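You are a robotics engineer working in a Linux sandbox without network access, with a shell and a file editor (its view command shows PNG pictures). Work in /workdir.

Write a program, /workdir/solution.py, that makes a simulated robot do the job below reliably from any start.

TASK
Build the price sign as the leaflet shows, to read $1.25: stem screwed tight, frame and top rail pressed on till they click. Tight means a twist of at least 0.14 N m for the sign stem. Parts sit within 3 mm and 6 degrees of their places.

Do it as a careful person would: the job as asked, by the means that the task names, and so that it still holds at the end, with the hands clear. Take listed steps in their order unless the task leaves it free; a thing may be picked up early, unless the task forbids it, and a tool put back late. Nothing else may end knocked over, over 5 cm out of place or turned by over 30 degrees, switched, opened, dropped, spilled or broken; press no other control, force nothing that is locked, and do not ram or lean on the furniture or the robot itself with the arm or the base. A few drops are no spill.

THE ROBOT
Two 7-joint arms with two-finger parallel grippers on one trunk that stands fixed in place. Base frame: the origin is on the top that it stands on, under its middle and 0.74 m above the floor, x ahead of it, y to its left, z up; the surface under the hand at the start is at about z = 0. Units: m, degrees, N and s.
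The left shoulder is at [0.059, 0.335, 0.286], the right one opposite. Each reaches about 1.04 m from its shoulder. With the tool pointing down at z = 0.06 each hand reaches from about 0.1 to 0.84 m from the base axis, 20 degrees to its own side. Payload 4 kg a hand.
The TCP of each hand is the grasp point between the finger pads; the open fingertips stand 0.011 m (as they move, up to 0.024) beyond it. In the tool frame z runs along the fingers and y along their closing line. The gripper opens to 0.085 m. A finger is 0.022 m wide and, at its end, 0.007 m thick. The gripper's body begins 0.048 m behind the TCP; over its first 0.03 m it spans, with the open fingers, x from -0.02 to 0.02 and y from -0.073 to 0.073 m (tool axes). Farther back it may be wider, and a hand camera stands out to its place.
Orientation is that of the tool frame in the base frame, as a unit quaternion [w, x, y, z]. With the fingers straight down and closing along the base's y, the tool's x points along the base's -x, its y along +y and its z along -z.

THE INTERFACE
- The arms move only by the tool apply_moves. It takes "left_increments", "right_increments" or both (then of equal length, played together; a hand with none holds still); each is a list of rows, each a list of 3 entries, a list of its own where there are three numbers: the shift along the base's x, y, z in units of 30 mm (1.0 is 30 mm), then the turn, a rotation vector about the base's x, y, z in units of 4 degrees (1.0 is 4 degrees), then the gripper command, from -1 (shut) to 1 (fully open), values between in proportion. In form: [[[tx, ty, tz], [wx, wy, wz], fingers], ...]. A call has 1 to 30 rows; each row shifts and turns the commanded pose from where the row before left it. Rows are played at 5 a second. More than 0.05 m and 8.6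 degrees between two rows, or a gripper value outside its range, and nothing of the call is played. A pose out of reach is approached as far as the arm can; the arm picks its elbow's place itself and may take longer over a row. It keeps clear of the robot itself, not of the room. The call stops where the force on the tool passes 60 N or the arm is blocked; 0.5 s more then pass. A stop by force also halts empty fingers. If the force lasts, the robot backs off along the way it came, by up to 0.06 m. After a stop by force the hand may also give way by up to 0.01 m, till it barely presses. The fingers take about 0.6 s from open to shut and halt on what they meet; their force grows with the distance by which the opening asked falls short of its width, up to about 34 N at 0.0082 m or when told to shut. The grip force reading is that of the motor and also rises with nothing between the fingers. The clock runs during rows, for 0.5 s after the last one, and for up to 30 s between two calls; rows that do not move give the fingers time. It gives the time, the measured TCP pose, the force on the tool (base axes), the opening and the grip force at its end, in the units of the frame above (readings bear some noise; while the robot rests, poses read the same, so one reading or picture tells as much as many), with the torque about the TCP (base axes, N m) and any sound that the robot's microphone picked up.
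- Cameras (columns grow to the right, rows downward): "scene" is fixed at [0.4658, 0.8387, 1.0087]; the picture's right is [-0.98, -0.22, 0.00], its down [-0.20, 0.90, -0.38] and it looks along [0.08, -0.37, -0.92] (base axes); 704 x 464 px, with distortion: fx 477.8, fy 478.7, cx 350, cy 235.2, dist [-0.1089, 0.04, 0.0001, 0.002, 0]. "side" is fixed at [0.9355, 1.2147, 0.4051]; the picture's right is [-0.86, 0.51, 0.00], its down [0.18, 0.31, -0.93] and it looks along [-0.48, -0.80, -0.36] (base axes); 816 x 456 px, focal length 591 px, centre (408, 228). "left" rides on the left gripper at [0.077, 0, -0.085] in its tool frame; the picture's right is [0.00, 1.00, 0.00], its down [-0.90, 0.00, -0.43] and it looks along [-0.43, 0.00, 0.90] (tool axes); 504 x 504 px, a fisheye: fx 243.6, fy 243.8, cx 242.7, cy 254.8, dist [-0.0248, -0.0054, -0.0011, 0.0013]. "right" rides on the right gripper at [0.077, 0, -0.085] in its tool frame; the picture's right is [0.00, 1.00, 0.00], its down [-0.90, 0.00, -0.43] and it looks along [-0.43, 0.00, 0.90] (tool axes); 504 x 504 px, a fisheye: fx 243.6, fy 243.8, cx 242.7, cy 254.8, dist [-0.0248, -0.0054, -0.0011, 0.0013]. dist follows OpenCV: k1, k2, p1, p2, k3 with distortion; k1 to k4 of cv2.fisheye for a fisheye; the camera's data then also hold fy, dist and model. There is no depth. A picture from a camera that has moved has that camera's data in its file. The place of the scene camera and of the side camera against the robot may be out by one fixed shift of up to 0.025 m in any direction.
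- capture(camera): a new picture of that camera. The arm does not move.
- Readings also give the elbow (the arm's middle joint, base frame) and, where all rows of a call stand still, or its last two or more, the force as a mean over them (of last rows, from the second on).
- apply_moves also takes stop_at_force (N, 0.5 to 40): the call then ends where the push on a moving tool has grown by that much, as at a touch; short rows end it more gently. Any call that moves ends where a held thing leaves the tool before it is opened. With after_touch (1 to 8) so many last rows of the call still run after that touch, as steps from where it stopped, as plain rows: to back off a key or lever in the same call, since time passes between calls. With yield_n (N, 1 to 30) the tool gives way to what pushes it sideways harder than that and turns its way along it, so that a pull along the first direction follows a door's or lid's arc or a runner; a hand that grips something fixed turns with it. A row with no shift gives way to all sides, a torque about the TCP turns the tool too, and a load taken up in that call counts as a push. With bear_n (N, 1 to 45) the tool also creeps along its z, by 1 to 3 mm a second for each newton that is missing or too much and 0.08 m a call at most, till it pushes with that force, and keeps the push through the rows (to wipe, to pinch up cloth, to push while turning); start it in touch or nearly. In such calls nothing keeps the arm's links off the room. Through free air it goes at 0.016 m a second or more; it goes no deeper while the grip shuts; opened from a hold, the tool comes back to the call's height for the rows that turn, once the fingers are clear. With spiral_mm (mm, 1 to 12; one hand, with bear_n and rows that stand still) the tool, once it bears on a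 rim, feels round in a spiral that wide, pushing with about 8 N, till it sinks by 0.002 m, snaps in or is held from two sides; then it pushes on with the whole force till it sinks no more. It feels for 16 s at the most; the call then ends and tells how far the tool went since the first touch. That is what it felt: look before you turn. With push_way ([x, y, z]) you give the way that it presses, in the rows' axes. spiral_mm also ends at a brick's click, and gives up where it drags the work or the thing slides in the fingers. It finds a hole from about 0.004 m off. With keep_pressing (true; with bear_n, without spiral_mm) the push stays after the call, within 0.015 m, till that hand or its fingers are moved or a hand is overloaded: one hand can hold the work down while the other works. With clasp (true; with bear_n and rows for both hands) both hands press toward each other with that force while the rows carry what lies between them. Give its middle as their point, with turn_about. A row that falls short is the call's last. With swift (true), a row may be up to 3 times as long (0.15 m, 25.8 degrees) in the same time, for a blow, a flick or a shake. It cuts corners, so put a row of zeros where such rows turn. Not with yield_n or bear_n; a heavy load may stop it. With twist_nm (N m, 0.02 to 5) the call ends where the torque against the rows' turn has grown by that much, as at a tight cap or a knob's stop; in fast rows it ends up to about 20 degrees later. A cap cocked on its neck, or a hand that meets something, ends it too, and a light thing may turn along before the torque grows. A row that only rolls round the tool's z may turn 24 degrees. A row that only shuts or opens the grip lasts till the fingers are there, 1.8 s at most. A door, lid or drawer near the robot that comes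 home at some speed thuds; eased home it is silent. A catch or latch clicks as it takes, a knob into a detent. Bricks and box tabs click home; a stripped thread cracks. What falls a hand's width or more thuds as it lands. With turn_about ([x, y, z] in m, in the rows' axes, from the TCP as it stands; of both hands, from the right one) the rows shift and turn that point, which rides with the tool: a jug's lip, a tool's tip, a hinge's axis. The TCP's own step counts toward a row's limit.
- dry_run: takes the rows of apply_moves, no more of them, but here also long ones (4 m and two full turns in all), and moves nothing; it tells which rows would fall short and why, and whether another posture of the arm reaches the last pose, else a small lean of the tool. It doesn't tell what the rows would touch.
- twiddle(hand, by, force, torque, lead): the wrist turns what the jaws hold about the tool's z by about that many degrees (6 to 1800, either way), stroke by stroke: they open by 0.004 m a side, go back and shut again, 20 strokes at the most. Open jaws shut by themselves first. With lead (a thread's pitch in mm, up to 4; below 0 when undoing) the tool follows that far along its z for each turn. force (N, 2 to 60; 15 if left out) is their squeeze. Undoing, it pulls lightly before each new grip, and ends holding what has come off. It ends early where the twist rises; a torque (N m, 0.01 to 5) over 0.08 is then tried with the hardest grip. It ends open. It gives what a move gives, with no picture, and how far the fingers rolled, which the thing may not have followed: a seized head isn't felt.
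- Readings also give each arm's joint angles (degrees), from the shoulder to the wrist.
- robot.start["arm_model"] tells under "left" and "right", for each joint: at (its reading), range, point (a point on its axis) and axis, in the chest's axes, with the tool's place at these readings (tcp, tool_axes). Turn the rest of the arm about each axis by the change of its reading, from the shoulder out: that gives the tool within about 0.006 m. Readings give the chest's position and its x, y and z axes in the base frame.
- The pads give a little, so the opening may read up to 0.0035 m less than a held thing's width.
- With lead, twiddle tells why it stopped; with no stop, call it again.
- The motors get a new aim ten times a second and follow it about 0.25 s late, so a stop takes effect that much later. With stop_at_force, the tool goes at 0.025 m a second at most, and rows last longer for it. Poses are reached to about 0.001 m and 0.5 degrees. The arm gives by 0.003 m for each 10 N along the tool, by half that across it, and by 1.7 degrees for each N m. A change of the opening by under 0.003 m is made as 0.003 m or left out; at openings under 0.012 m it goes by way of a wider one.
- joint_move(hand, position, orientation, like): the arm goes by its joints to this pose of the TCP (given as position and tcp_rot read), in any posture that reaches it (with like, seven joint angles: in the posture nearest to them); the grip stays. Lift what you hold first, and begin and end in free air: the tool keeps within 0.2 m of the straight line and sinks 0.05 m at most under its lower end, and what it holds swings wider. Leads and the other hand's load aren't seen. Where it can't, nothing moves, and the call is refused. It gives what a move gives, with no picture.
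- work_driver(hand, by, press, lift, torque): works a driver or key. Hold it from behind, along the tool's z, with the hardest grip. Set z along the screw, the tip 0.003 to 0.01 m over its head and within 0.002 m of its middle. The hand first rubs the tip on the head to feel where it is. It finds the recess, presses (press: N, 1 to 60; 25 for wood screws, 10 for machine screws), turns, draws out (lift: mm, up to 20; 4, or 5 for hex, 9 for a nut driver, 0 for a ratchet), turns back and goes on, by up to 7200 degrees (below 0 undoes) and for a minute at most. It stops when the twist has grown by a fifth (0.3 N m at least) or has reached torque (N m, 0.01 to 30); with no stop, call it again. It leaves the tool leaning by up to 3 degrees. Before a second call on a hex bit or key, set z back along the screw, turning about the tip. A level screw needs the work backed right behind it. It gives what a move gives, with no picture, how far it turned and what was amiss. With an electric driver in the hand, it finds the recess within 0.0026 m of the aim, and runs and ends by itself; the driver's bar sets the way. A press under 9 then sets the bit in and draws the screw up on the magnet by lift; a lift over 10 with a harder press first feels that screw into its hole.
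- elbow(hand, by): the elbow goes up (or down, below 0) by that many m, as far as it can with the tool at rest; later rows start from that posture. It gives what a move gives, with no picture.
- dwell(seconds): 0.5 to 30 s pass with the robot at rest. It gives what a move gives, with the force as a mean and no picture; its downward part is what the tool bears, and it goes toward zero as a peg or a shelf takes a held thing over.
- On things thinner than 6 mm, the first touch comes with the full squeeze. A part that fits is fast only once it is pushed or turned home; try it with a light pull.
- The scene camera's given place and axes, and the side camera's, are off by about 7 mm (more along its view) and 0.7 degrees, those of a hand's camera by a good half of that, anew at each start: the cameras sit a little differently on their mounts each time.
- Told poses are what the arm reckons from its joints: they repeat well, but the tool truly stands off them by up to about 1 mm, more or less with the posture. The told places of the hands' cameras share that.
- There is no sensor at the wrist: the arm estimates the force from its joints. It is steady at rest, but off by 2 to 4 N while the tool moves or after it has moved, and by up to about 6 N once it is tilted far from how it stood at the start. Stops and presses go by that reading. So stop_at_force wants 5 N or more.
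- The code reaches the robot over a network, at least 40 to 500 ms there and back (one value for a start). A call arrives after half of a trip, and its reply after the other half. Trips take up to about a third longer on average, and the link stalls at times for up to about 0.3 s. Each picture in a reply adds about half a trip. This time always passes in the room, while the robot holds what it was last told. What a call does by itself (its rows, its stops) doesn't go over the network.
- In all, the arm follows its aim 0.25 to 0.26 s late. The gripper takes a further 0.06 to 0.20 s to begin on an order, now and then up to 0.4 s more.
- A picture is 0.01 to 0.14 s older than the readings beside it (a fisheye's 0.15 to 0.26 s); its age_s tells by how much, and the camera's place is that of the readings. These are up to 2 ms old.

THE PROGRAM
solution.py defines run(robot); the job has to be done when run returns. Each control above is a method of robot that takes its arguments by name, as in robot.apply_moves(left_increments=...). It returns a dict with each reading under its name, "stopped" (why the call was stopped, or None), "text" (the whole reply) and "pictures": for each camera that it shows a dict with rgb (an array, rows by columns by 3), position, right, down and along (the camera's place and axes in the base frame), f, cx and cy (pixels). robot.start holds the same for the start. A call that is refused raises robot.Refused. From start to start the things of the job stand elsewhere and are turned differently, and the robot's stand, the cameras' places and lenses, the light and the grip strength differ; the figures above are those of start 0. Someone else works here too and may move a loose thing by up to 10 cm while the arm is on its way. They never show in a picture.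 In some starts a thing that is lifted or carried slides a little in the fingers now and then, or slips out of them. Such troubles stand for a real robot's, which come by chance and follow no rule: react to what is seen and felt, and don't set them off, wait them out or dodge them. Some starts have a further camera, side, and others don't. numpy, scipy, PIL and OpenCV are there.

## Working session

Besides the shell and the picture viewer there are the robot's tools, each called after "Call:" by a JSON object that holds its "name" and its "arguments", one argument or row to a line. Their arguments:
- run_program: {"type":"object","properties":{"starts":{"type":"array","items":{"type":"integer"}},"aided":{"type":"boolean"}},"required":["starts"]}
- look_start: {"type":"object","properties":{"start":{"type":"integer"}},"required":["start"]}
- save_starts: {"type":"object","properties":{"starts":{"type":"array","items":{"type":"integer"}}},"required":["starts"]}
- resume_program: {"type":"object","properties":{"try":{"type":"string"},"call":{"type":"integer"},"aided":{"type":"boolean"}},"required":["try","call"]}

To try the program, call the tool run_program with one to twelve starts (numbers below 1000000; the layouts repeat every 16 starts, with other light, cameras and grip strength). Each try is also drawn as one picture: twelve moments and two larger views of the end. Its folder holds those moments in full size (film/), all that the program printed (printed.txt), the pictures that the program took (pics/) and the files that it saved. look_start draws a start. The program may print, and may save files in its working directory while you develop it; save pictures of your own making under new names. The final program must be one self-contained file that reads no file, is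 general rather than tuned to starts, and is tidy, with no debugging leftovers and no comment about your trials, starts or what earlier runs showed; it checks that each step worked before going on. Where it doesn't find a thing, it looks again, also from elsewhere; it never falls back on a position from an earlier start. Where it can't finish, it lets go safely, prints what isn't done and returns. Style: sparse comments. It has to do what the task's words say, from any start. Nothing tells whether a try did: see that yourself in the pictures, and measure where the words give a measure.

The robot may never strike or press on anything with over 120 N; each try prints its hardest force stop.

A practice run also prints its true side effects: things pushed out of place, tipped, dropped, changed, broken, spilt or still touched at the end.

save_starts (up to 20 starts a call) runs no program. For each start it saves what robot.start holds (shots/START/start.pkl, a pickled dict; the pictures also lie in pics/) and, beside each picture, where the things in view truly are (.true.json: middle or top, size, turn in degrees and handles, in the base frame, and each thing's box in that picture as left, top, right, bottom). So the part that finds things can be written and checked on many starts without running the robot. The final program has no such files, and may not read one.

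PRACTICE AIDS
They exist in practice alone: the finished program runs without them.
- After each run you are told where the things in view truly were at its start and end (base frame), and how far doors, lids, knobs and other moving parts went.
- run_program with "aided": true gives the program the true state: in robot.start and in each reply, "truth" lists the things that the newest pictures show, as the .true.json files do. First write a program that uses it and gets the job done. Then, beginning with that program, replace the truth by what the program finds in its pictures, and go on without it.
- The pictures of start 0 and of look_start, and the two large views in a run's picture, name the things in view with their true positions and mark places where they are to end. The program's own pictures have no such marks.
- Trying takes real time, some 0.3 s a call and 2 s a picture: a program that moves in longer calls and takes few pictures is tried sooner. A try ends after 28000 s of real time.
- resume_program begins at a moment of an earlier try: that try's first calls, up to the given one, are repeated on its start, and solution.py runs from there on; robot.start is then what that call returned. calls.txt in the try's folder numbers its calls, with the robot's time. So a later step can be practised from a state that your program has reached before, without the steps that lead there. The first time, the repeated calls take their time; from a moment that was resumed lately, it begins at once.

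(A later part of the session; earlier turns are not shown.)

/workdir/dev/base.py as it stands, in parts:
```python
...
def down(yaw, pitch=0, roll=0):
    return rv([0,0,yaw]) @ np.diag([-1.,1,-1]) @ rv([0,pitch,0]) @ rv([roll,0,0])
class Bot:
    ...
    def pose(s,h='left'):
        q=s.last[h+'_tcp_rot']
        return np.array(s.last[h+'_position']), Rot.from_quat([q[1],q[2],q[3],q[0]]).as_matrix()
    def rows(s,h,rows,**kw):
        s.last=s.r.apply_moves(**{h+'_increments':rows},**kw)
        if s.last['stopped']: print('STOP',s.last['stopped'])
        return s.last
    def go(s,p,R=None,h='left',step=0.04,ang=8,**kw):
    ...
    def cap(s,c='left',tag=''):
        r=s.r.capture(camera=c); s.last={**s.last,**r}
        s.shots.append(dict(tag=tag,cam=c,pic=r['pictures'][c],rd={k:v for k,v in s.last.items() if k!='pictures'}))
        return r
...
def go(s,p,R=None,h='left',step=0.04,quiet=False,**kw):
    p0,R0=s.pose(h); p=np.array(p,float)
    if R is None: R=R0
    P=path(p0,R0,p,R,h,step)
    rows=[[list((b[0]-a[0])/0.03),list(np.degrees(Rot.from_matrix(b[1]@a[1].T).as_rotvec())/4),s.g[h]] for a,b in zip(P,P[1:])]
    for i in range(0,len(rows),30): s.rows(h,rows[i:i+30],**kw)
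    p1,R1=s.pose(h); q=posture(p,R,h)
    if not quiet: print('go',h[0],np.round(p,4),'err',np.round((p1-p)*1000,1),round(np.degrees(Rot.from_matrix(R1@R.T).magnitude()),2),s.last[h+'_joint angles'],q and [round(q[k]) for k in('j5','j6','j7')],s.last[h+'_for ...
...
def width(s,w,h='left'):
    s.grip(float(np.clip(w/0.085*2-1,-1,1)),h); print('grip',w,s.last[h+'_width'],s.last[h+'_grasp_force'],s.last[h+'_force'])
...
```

View /workdir/dev/m.png

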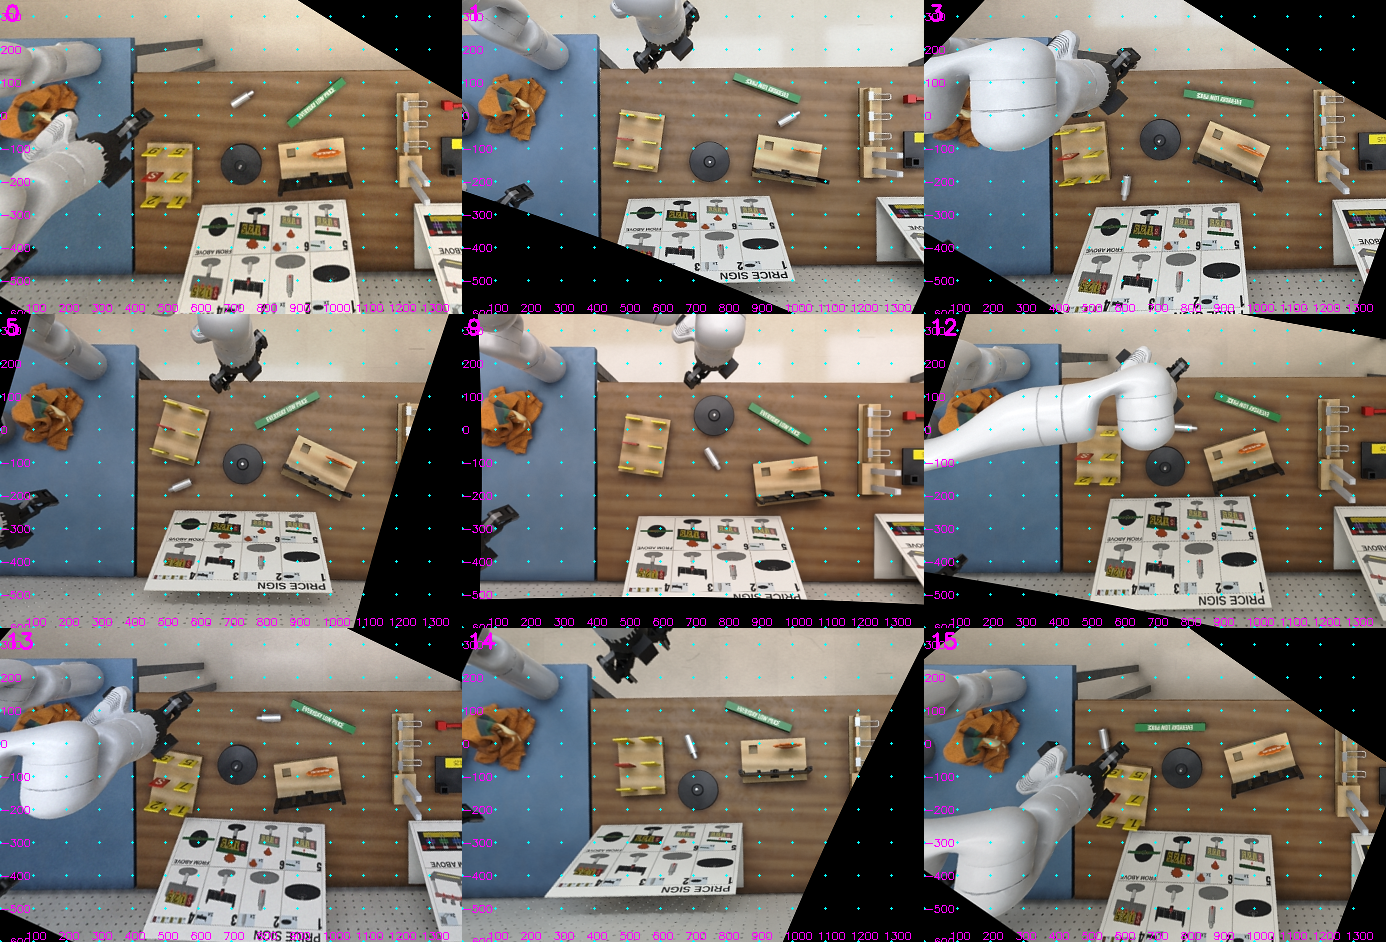

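```bash
cd /workdir && cat > dev/e4.py <<'EOF'
def run(robot):
    b=Bot(robot)
    def truth(*ns):
        r=b.cap('right'); t={t['name']:t for t in r['truth']}
        print('   TRUE',[(t[n]['centre'],t[n]['yaw']) for n in ns if n in t])
        return t
    def show(r):
        b.last=r; print('  ',r['stopped'],'|',[l for l in r['text'].split('\n') if not l.startswith(('right','chest','left_elbow','left_tcp','left joints','left_joint','stop','left_w','left_g'))])
    b.g['left']=-0.15
    p,R=b.pose(); b.go(p,down(-135)); b.go(p-[0,0,0.008],down(-135))
    b.width(0)
    still=[[[0,0,0],[0,0,0],-1]]
    show(b.rows('left',still*3,bear_n=25,keep_pressing=True))
    truth('sign stem','sign foot')
    for k in range(8):
        show(b.rows('left',[[[0,0,0],[0,0,-0.25],-1]]*2+still*2,bear_n=25,keep_pressing=True))
        truth('sign stem','sign foot')
EOF
cat dev/base.py dev/e4.py > solution.py
```

```text
(no output)
```

Call:
{"name": "resume_program", "arguments": {
  "try": "008_start0",
  "call": 32,
  "aided": true
}}

```text
start 0: the program ran to its end; ended at 202 s after 21 calls; force stops 0; side effects: sign stem is still touched; picture: runs/009_start0/film.png
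truly, at the start (base frame, m): sign foot middle [0.603, 0.432, 0.016], turned 150.0 degrees; sale flash middle [0.745, 0.639, 0.044], turned -129.0 degrees; dollar tile middle [0.444, 0.249, 0.038], turned -137.0 degrees; numeral one tile middle [0.544, 0.247, 0.038], turned -137.0 degrees; numeral two tile middle [0.492, 0.198, 0.038], turned -137.0 degrees; numeral five tile middle [0.449, 0.349, 0.038], turned -137.0 degrees; sign stem middle [0.471, 0.576, 0.012], turned 78.0 degrees; sign frame middle [0.778, 0.56, 0.059], turned -129.0 degrees; top rail middle [0.633, 0.716, 0.008], turned -96.0 degrees; numeral nine tile middle [0.396, 0.3, 0.038], turned -137.0 degrees; numeral block middle [0.47, 0.273, 0.01], turned -137.0 degrees; numeral seven tile middle [0.497, 0.298, 0.038], turned -137.0 degrees; orange t-shirt middle [0.089, 0.135, 0.035], its own corners (two of the hem, then the upper outer ends) [[0.007, 0.193, 0.002], [0.052, 0.114, 0.001], [0.088, 0.036, 0.001], [0.12, 0.222, 0.001]], the middle of its top edge [0.185, 0.094, 0.01], 22% lying open
truly, at the end (base frame, m): sign foot middle [0.604, 0.432, 0.016], turned 148.0 degrees; sale flash middle [0.745, 0.639, 0.044], turned -129.0 degrees; dollar tile middle [0.444, 0.249, 0.038], turned -137.0 degrees; numeral one tile middle [0.544, 0.247, 0.038], turned -137.0 degrees; numeral two tile middle [0.492, 0.198, 0.038], turned -137.0 degrees; numeral five tile middle [0.449, 0.349, 0.038], turned -137.0 degrees; sign stem middle [0.604, 0.432, 0.056], turned 102.0 degrees; sign frame middle [0.778, 0.56, 0.059], turned -129.0 degrees; top rail middle [0.633, 0.716, 0.008], turned -96.0 degrees; numeral seven tile middle [0.497, 0.298, 0.038], turned -137.0 degrees; numeral block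 middle [0.47, 0.273, 0.01], turned -137.0 degrees; fitting block middle [0.747, 0.586, 0.01], turned -129.0 degrees; leaflet middle [0.821, 0.353, 0.133], turned -133.0 degrees; numeral nine tile middle [0.396, 0.3, 0.038], turned -137.0 degrees; orange t-shirt middle [0.089, 0.135, 0.035], its own corners (two of the hem, then the upper outer ends) [[0.007, 0.193, 0.002], [0.052, 0.114, 0.001], [0.088, 0.036, 0.001], [0.12, 0.222, 0.001]], the middle of its top edge [0.185, 0.094, 0.01], 22% lying open
1, 0.4314, 0.0671]', 'left_force: [-11.8, -0.3, 24.6]', 'left_mean force: [-9.09, 0.24, 17.47]', 'left_still pressing with: 25', 'left_moment: [0.11, 0.11, 0.06]']
   TRUE [([0.603, 0.432, 0.056], 102.0), ([0.603, 0.432, 0.016], 149.0)]
   None | ['t: 185.0', 'left_position: [0.6043, 0.4318, 0.0656]', 'left_force: [-11.1, 1.0, 24.2]', 'left_mean force: [-11.73, 0.83, 24.12]', 'left_still pressing with: 25', 'left_moment: [-0.01, 0.04, 0.21]']
   TRUE [([0.603, 0.432, 0.056], 102.0), ([0.603, 0.432, 0.016], 149.0)]
   None | ['t: 187.4', 'left_position: [0.6048, 0.4318, 0.0646]', 'left_force: [-9.8, 0.4, 24.0]', 'left_mean force: [-9.49, 0.5, 23.64]', 'left_still pressing with: 25', 'left_moment: [-0.17, 0.1, 0.16]']
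   TRUE [([0.603, 0.432, 0.056], 102.0), ([0.603, 0.432, 0.016], 149.0)]
   None | ['t: 189.7', 'left_position: [0.605, 0.4318, 0.0636]', 'left_force: [-10.9, -0.2, 24.6]', 'left_mean force: [-10.4, -0.28, 23.77]', 'left_still pressing with: 25', 'left_moment: [0.21, -0.08, 0.14]']
   TRUE [([0.603, 0.432, 0.056], 102.0), ([0.603, 0.432, 0.016], 149.0)]
   None | ['t: 192.0', 'left_position: [0.6053, 0.4323, 0.0622]', 'left_force: [-11.3, 0.7, 25.1]', 'left_mean force: [-11.08, 0.69, 24.35]', 'left_still pressing with: 25', 'left_moment: [0.05, -0.32, -0.05]']
   TRUE [([0.603, 0.432, 0.056], 102.0), ([0.603, 0.432, 0.016], 148.0)]
   None | ['t: 194.2', 'left_position: [0.6054, 0.4321, 0.0611]', 'left_force: [-10.7, -0.2, 24.9]', 'left_mean force: [-10.11, -0.06, 23.62]', 'left_still pressing with: 25', 'left_moment: [0.19, -0.37, 0.01]']
   TRUE [([0.603, 0.432, 0.056], 102.0), ([0.603, 0.432, 0.016], 148.0)]
   None | ['t: 196.6', 'left_position: [0.6059, 0.4321, 0.06]', 'left_force: [-9.9, -0.3, 24.4]', 'left_mean force: [-9.79, -0.31, 23.98]', 'left_still pressing with: 25', 'left_moment: [0.05, -0.26, -0.1]']
   TRUE [([0.604, 0.432, 0.056], 102.0), ([0.603, 0.432, 0.016], 148.0)]
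   None | ['t: 198.8', 'left_position: [0.606, 0.4322, 0.0589]', 'left_force: [-10.4, -0.6, 24.6]', 'left_mean force: [-10.26, -0.58, 24.23]', 'left_still pressing with: 25', 'left_moment: [0.09, -0.31, -0.19]']
   TRUE [([0.604, 0.432, 0.056], 102.0), ([0.604, 0.432, 0.016], 148.0)]
   None | ['t: 201.1', 'left_position: [0.6061, 0.4322, 0.0586]', 'left_force: [-9.9, -1.0, 25.9]', 'left_mean force: [-9.42, -0.88, 24.94]', 'left_still pressing with: 25', 'left_moment: [0.22, -0.22, 0.11]']
   TRUE [([0.604, 0.432, 0.056], 102.0), ([0.604, 0.432, 0.016], 148.0)]
```

```bash
cd /workdir; ls; ls src dev runs; wc -l src/*.py dev/*.py
```

```text
dev
pics
runs
shots
solution.py
src
start0
dev:
base.py
c0.pkl
c7.pkl
e1.py
e2.py
e3.py
e4.py
l1.png
lib.py
m.png
m1.png
m2.png
m3.png
mont.py
t1.py
t2.py
t3.py
t4.py
t5.py
view.py

runs:
002_start0
003_start7
004_start7
005_start0
006_start0
007_start0
008_start0
009_start0

src:
a_geom.py
b_parts.py
c_vision.py
  184 src/a_geom.py
   59 src/b_parts.py
  216 src/c_vision.py
   88 dev/base.py
   24 dev/e1.py
   27 dev/e2.py
   34 dev/e3.py
   17 dev/e4.py
   76 dev/lib.py
   13 dev/mont.py
   14 dev/t1.py
   27 dev/t2.py
   26 dev/t3.py
   12 dev/t4.py
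    7 dev/t5.py
   36 dev/view.py
  860 total
```

```bash
cd /workdir; cat src/a_geom.py src/b_parts.py
```

```text
"""Builds the price sign: stem, frame, the tiles of $1.25, top rail and sale flash."""
import itertools

import cv2
import numpy as np
from scipy.spatial import ConvexHull
from scipy.spatial.transform import Rotation

MM = 1e-3
X, Y, UP = np.eye(3)


# ---------------------------------------------------------------- geometry

def unit(v):
    v = np.asarray(v, float)
    return v / (np.linalg.norm(v, axis=-1, keepdims=True) + 1e-12)


def rot(degrees):
    return Rotation.from_rotvec(np.radians(degrees)).as_matrix()


def rotvec(R):
    return np.degrees(Rotation.from_matrix(R).as_rotvec())


def pose(p=(0, 0, 0), R=np.eye(3)):
    T = np.eye(4)
    T[:3, :3], T[:3, 3] = R, p
    return T


def shift(x=0.0, y=0.0, z=0.0):
    return pose((x, y, z))


def turn(x=0.0, y=0.0, z=0.0):
    return pose(R=rot([x, y, z]))


def inv(T):
    return pose(-T[:3, :3].T @ T[:3, 3], T[:3, :3].T)


def apply(T, points):
    return np.asarray(points) @ T[:3, :3].T + T[:3, 3]


def moved(T, by):
    return pose(T[:3, 3] + by, T[:3, :3])


def nudged(T, d):
    """T shifted by d[:3] mm and turned by d[3:] degrees, in its own axes."""
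    return T @ pose(d[:3] * MM, rot(d[3:]))


def gap(A, B):
    return np.linalg.norm(A[:3, 3] - B[:3, 3]), np.linalg.norm(rotvec(A[:3, :3].T @ B[:3, :3]))


def angle(a, b):
    return np.degrees(np.arccos(np.clip(unit(a) @ unit(b), -1, 1)))


def angle_about(a, b, axis):
    return np.degrees(np.arctan2(np.cross(a, b) @ axis, a @ b - (a @ axis) * (b @ axis)))


def heading(v):
    return np.degrees(np.arctan2(v[1], v[0]))


def wrap(a):
    return (a + 180) % 360 - 180


def direction(azimuth, elevation=0.0):
    a, e = np.radians([azimuth, elevation])
    return np.array([np.cos(a) * np.cos(e), np.sin(a) * np.cos(e), np.sin(e)])


def axes(z, x):
    z = unit(z)
    x = unit(x - z * (z @ x))
    return np.c_[x, np.cross(z, x), z]


def swing(a, b):
    """The shortest turn from direction a to b, as a rotation vector."""
    return unit(np.cross(a, b)) * angle(a, b)


class Solid:
    """A convex piece of a part, given by its corners in mm."""

    def __init__(self, corners, colour=None):
        corners = np.array(corners, float) * MM
        hull = ConvexHull(corners)
        self.colour, self.corners = colour, corners[hull.vertices]
        self.planes = hull.equations[np.unique(np.round(hull.equations, 6) + 0.0, axis=0, return_index=True)[1]]
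        self.centre = (corners.min(0) + corners.max(0)) / 2
        self.radius = np.linalg.norm(corners - self.centre, axis=1).max()
        self.edges = []
        for i, (face, others) in enumerate(zip(hull.simplices, hull.neighbors)):
            for k, j in enumerate(others):
                n, m = hull.equations[i, :3], hull.equations[j, :3]
                if i < j and n @ m < 0.9999:
                    self.edges.append((*corners[np.delete(face, k)], n, m))

    def entry(self, origin, rays, margin=0.0):
        """How far along each ray the solid begins (inf for a miss)."""
        out = np.full(len(rays), np.inf)
        to = self.centre - origin
        near = np.flatnonzero(to @ to - (rays @ to) ** 2 < (self.radius + 2 * abs(margin)) ** 2)
        if len(near):
            rate = rays[near] @ self.planes[:, :3].T
            rate[np.abs(rate) < 1e-9] = 1e-9
            t = (margin - self.planes[:, :3] @ origin - self.planes[:, 3]) / rate
            first, last = np.where(rate < 0, t, 0).max(1), np.where(rate > 0, t, np.inf).min(1)
            out[near] = np.where(first < last, first, np.inf)
        return out

    def distance(self, points):
        """A lower bound on the distance of each point from the solid."""
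        return (points @ self.planes[:, :3].T + self.planes[:, 3]).max(-1)


def box(x, y, z, colour=None):
    spans = [(-s / 2, s / 2) if np.isscalar(s) else s for s in (x, y, z)]
    return Solid(list(itertools.product(*spans)), colour)


def lathe(profile, colour=None, sides=36):
    a = np.arange(sides) * 2 * np.pi / sides
    grow = 2 / (1 + np.cos(np.pi / sides))
    return Solid([(grow * r * np.cos(t), grow * r * np.sin(t), z) for r, z in profile for t in a], colour)


class Shape:
    """A part as convex solids, with points sampled along their edges."""

    def __init__(self, solids, step=2.0):
        self.solids = solids
        rows = []
        for solid in solids:
            for a, b, n, m in solid.edges if solid.colour else ():
                count = max(1, round(np.linalg.norm(b - a) / (step * MM)))
                for t in (np.arange(count) + 0.5) / count:
                    rows.append((a + t * (b - a), unit(b - a), n, m, solid.colour))
        if rows:
            self.points, self.along, self.side_a, self.side_b, self.colours = map(np.array, zip(*rows))
        self.corners = np.vstack([s.corners for s in solids])
        self.skin = np.vstack([np.linspace(a, b, 2 + int(np.linalg.norm(b - a) / 0.008))
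                               for s in solids for a, b, _, _ in s.edges])
        self.skin = self.skin[np.unique(np.round(self.skin / 0.002), axis=0, return_index=True)[1]]
        self.low, self.high = self.corners.min(0), self.corners.max(0)
        self.centre, self.radius = (self.low + self.high) / 2, np.linalg.norm(self.high - self.low) / 2


class Body:
    def __init__(self, name, shape, T):
        self.name, self.shape, self.T = name, shape, T

    @property
    def centre(self):
        return apply(self.T, self.shape.centre)

    def entry(self, origin, rays, margin=0.0, colour=None):
        origin, rays = apply(inv(self.T), origin), rays @ self.T[:3, :3]
        hits = [s.entry(origin, rays, margin) for s in self.shape.solids if colour in (None, s.colour)]
        return np.min(hits, axis=0) if hits else np.full(len(rays), np.inf)

    def distance(self, points, limit=0.03):
        """The least distance of the points from the body, or the limit if they are all farther."""
        points = apply(inv(self.T), points)
        points = points[((points > self.shape.low - limit) & (points < self.shape.high + limit)).all(1)]
        return min([limit] + [s.distance(points).min() for s in self.shape.solids if len(points)])

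    def clearance(self, other, limit=0.03):
        if np.linalg.norm(self.centre - other.centre) > self.shape.radius + other.shape.radius + limit:
            return limit
        return other.distance(apply(self.T, self.shape.skin), self.distance(apply(other.T, other.shape.skin), limit))


# ---------------------------------------------------------------- the parts (mm; x right, y back, z up)

CAMERA = pose((0.0768, 0, -0.0851), np.c_[Y, -direction(0, 25.5), direction(180, 64.5)])


def fingertip(width):
    """How far (m) the fingertips stand beyond the TCP at that opening."""
    return 0.0245 - 0.057 + np.sqrt(0.057 ** 2 - (width / 2 - 0.0055) ** 2)


def gripper_shape(width, whole=False):
    w, tip = width / 2 / MM, fingertip(width) / MM
    solids = [box(76, 80, (-150, -64)), box(44, 76, (-66, -56))]
    if whole:
        solids += [lathe([(50, -355), (50, -145)], sides=10), box((38, 105), 36, (-135, -85))]
    for s in (-1, 1):
        solids.append(Solid([(x, s * y, z) for x in (-11, 11) for y, z in
                             ((w, tip), (w + 8, tip), (w + 15, tip - 12), (w + 15, tip - 40), (w, tip - 38))]))
        solids.append(Solid([(x, s * y, z) for x in (-19, 19) for y, z in
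                             ((w + 2, tip - 38), (w + 30, tip - 38), (w / 2 + 52, -78), (6, -82))]))
    return Shape(solids)


def block_shape(x, y):
    return Shape([box(x, y, (18.8, 19), "wood"), box(x - 0.2, y - 0.2, (0, 18.8))], 3)


def frame_shape():
    solids = [lathe([(12, 0), (12, 21)], "black", 24), box(201, 11.5, (20, 28), "black"),
              Solid([(x, y, z) for x in (-90, 90) for y, z in ((3, 28), (5.75, 28), (5.75, 74), (5, 74), (3, 69))], "black")]
    for x in (-45.5, 0, 45.5):
        solids += [box((x - 1, x + 1), (-4, 3), (28, 72), "black"), box((x - 5, x + 5), (-5.75, -4), (28, 74), "black")]
    for s in (-1, 1):
        solids += [box((s * 89.5, s * 100.5), 11.5, (28, 98), "black"),
                   box((s * 86, s * 91), (-5.75, -4), (28, 74), "black"),
                   Solid([(s * 95 + a * r, b * r, z) for a in (-1, 1) for b in (-1, 1)
                          for r, z in ((3, 97), (3, 104.5), (1.4, 108))], "black")]
    return Shape(solids)


def flash_shape():
    star = [(42 * k * np.cos(a), 45 + 28 * k * np.sin(a))
            for a, k in zip(np.radians(np.arange(0, 360, 15)), itertools.cycle((1, 0.82)))]
    plates = [star[1::2]] + [[star[i - 1], star[i], star[i + 1], (0, 45)] for i in range(0, 24, 2)]
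    return Shape([Solid([(x, y, z) for x, z in plate for y in (-1.5, 1.5)], "orange") for plate in plates]
                 + [box(36, 3, (12, 30), "orange"), box(24, 3, (0, 13), "orange")], 1.5)


FOOT = Shape([lathe([(60, 1.5), (59.9, 10.4), (57.8, 12.5), (17, 15.5)], "black", 72),
              lathe([(16.5, 15), (13.5, 20)], "black", 24), lathe([(3.6, 20), (3.6, 31), (2.7, 32)], "shiny", 16)], 1.5)
STEM = Shape([lathe([(12, 0), (12, 56)], "steel"), lathe([(7, 56), (7, 69), (5, 72)], "steel", 24)], 1.5)
FRAME, FLASH = frame_shape(), flash_shape()
RAIL = Shape([box(207, 16, (0, 22), "green")])
TILE = {c: Shape([box(40, 4, (0, 66), c)], 1.5) for c in ("yellow", "red")}
NUMERAL_BLOCK, FITTING_BLOCK = block_shape(130, 170), block_shape(190, 125)
LEAFLET = Shape([Solid([(x, y, z) for x in (-210, 210) for y, z in ((0, 1), (0.5, 1), (134, 265), (134.5, 265))], "white"),
                 Solid([(x, y, z) for x in (-208, 208) for y, z in ((2, 0), (135, 262), (195, 0))])], 6)
```

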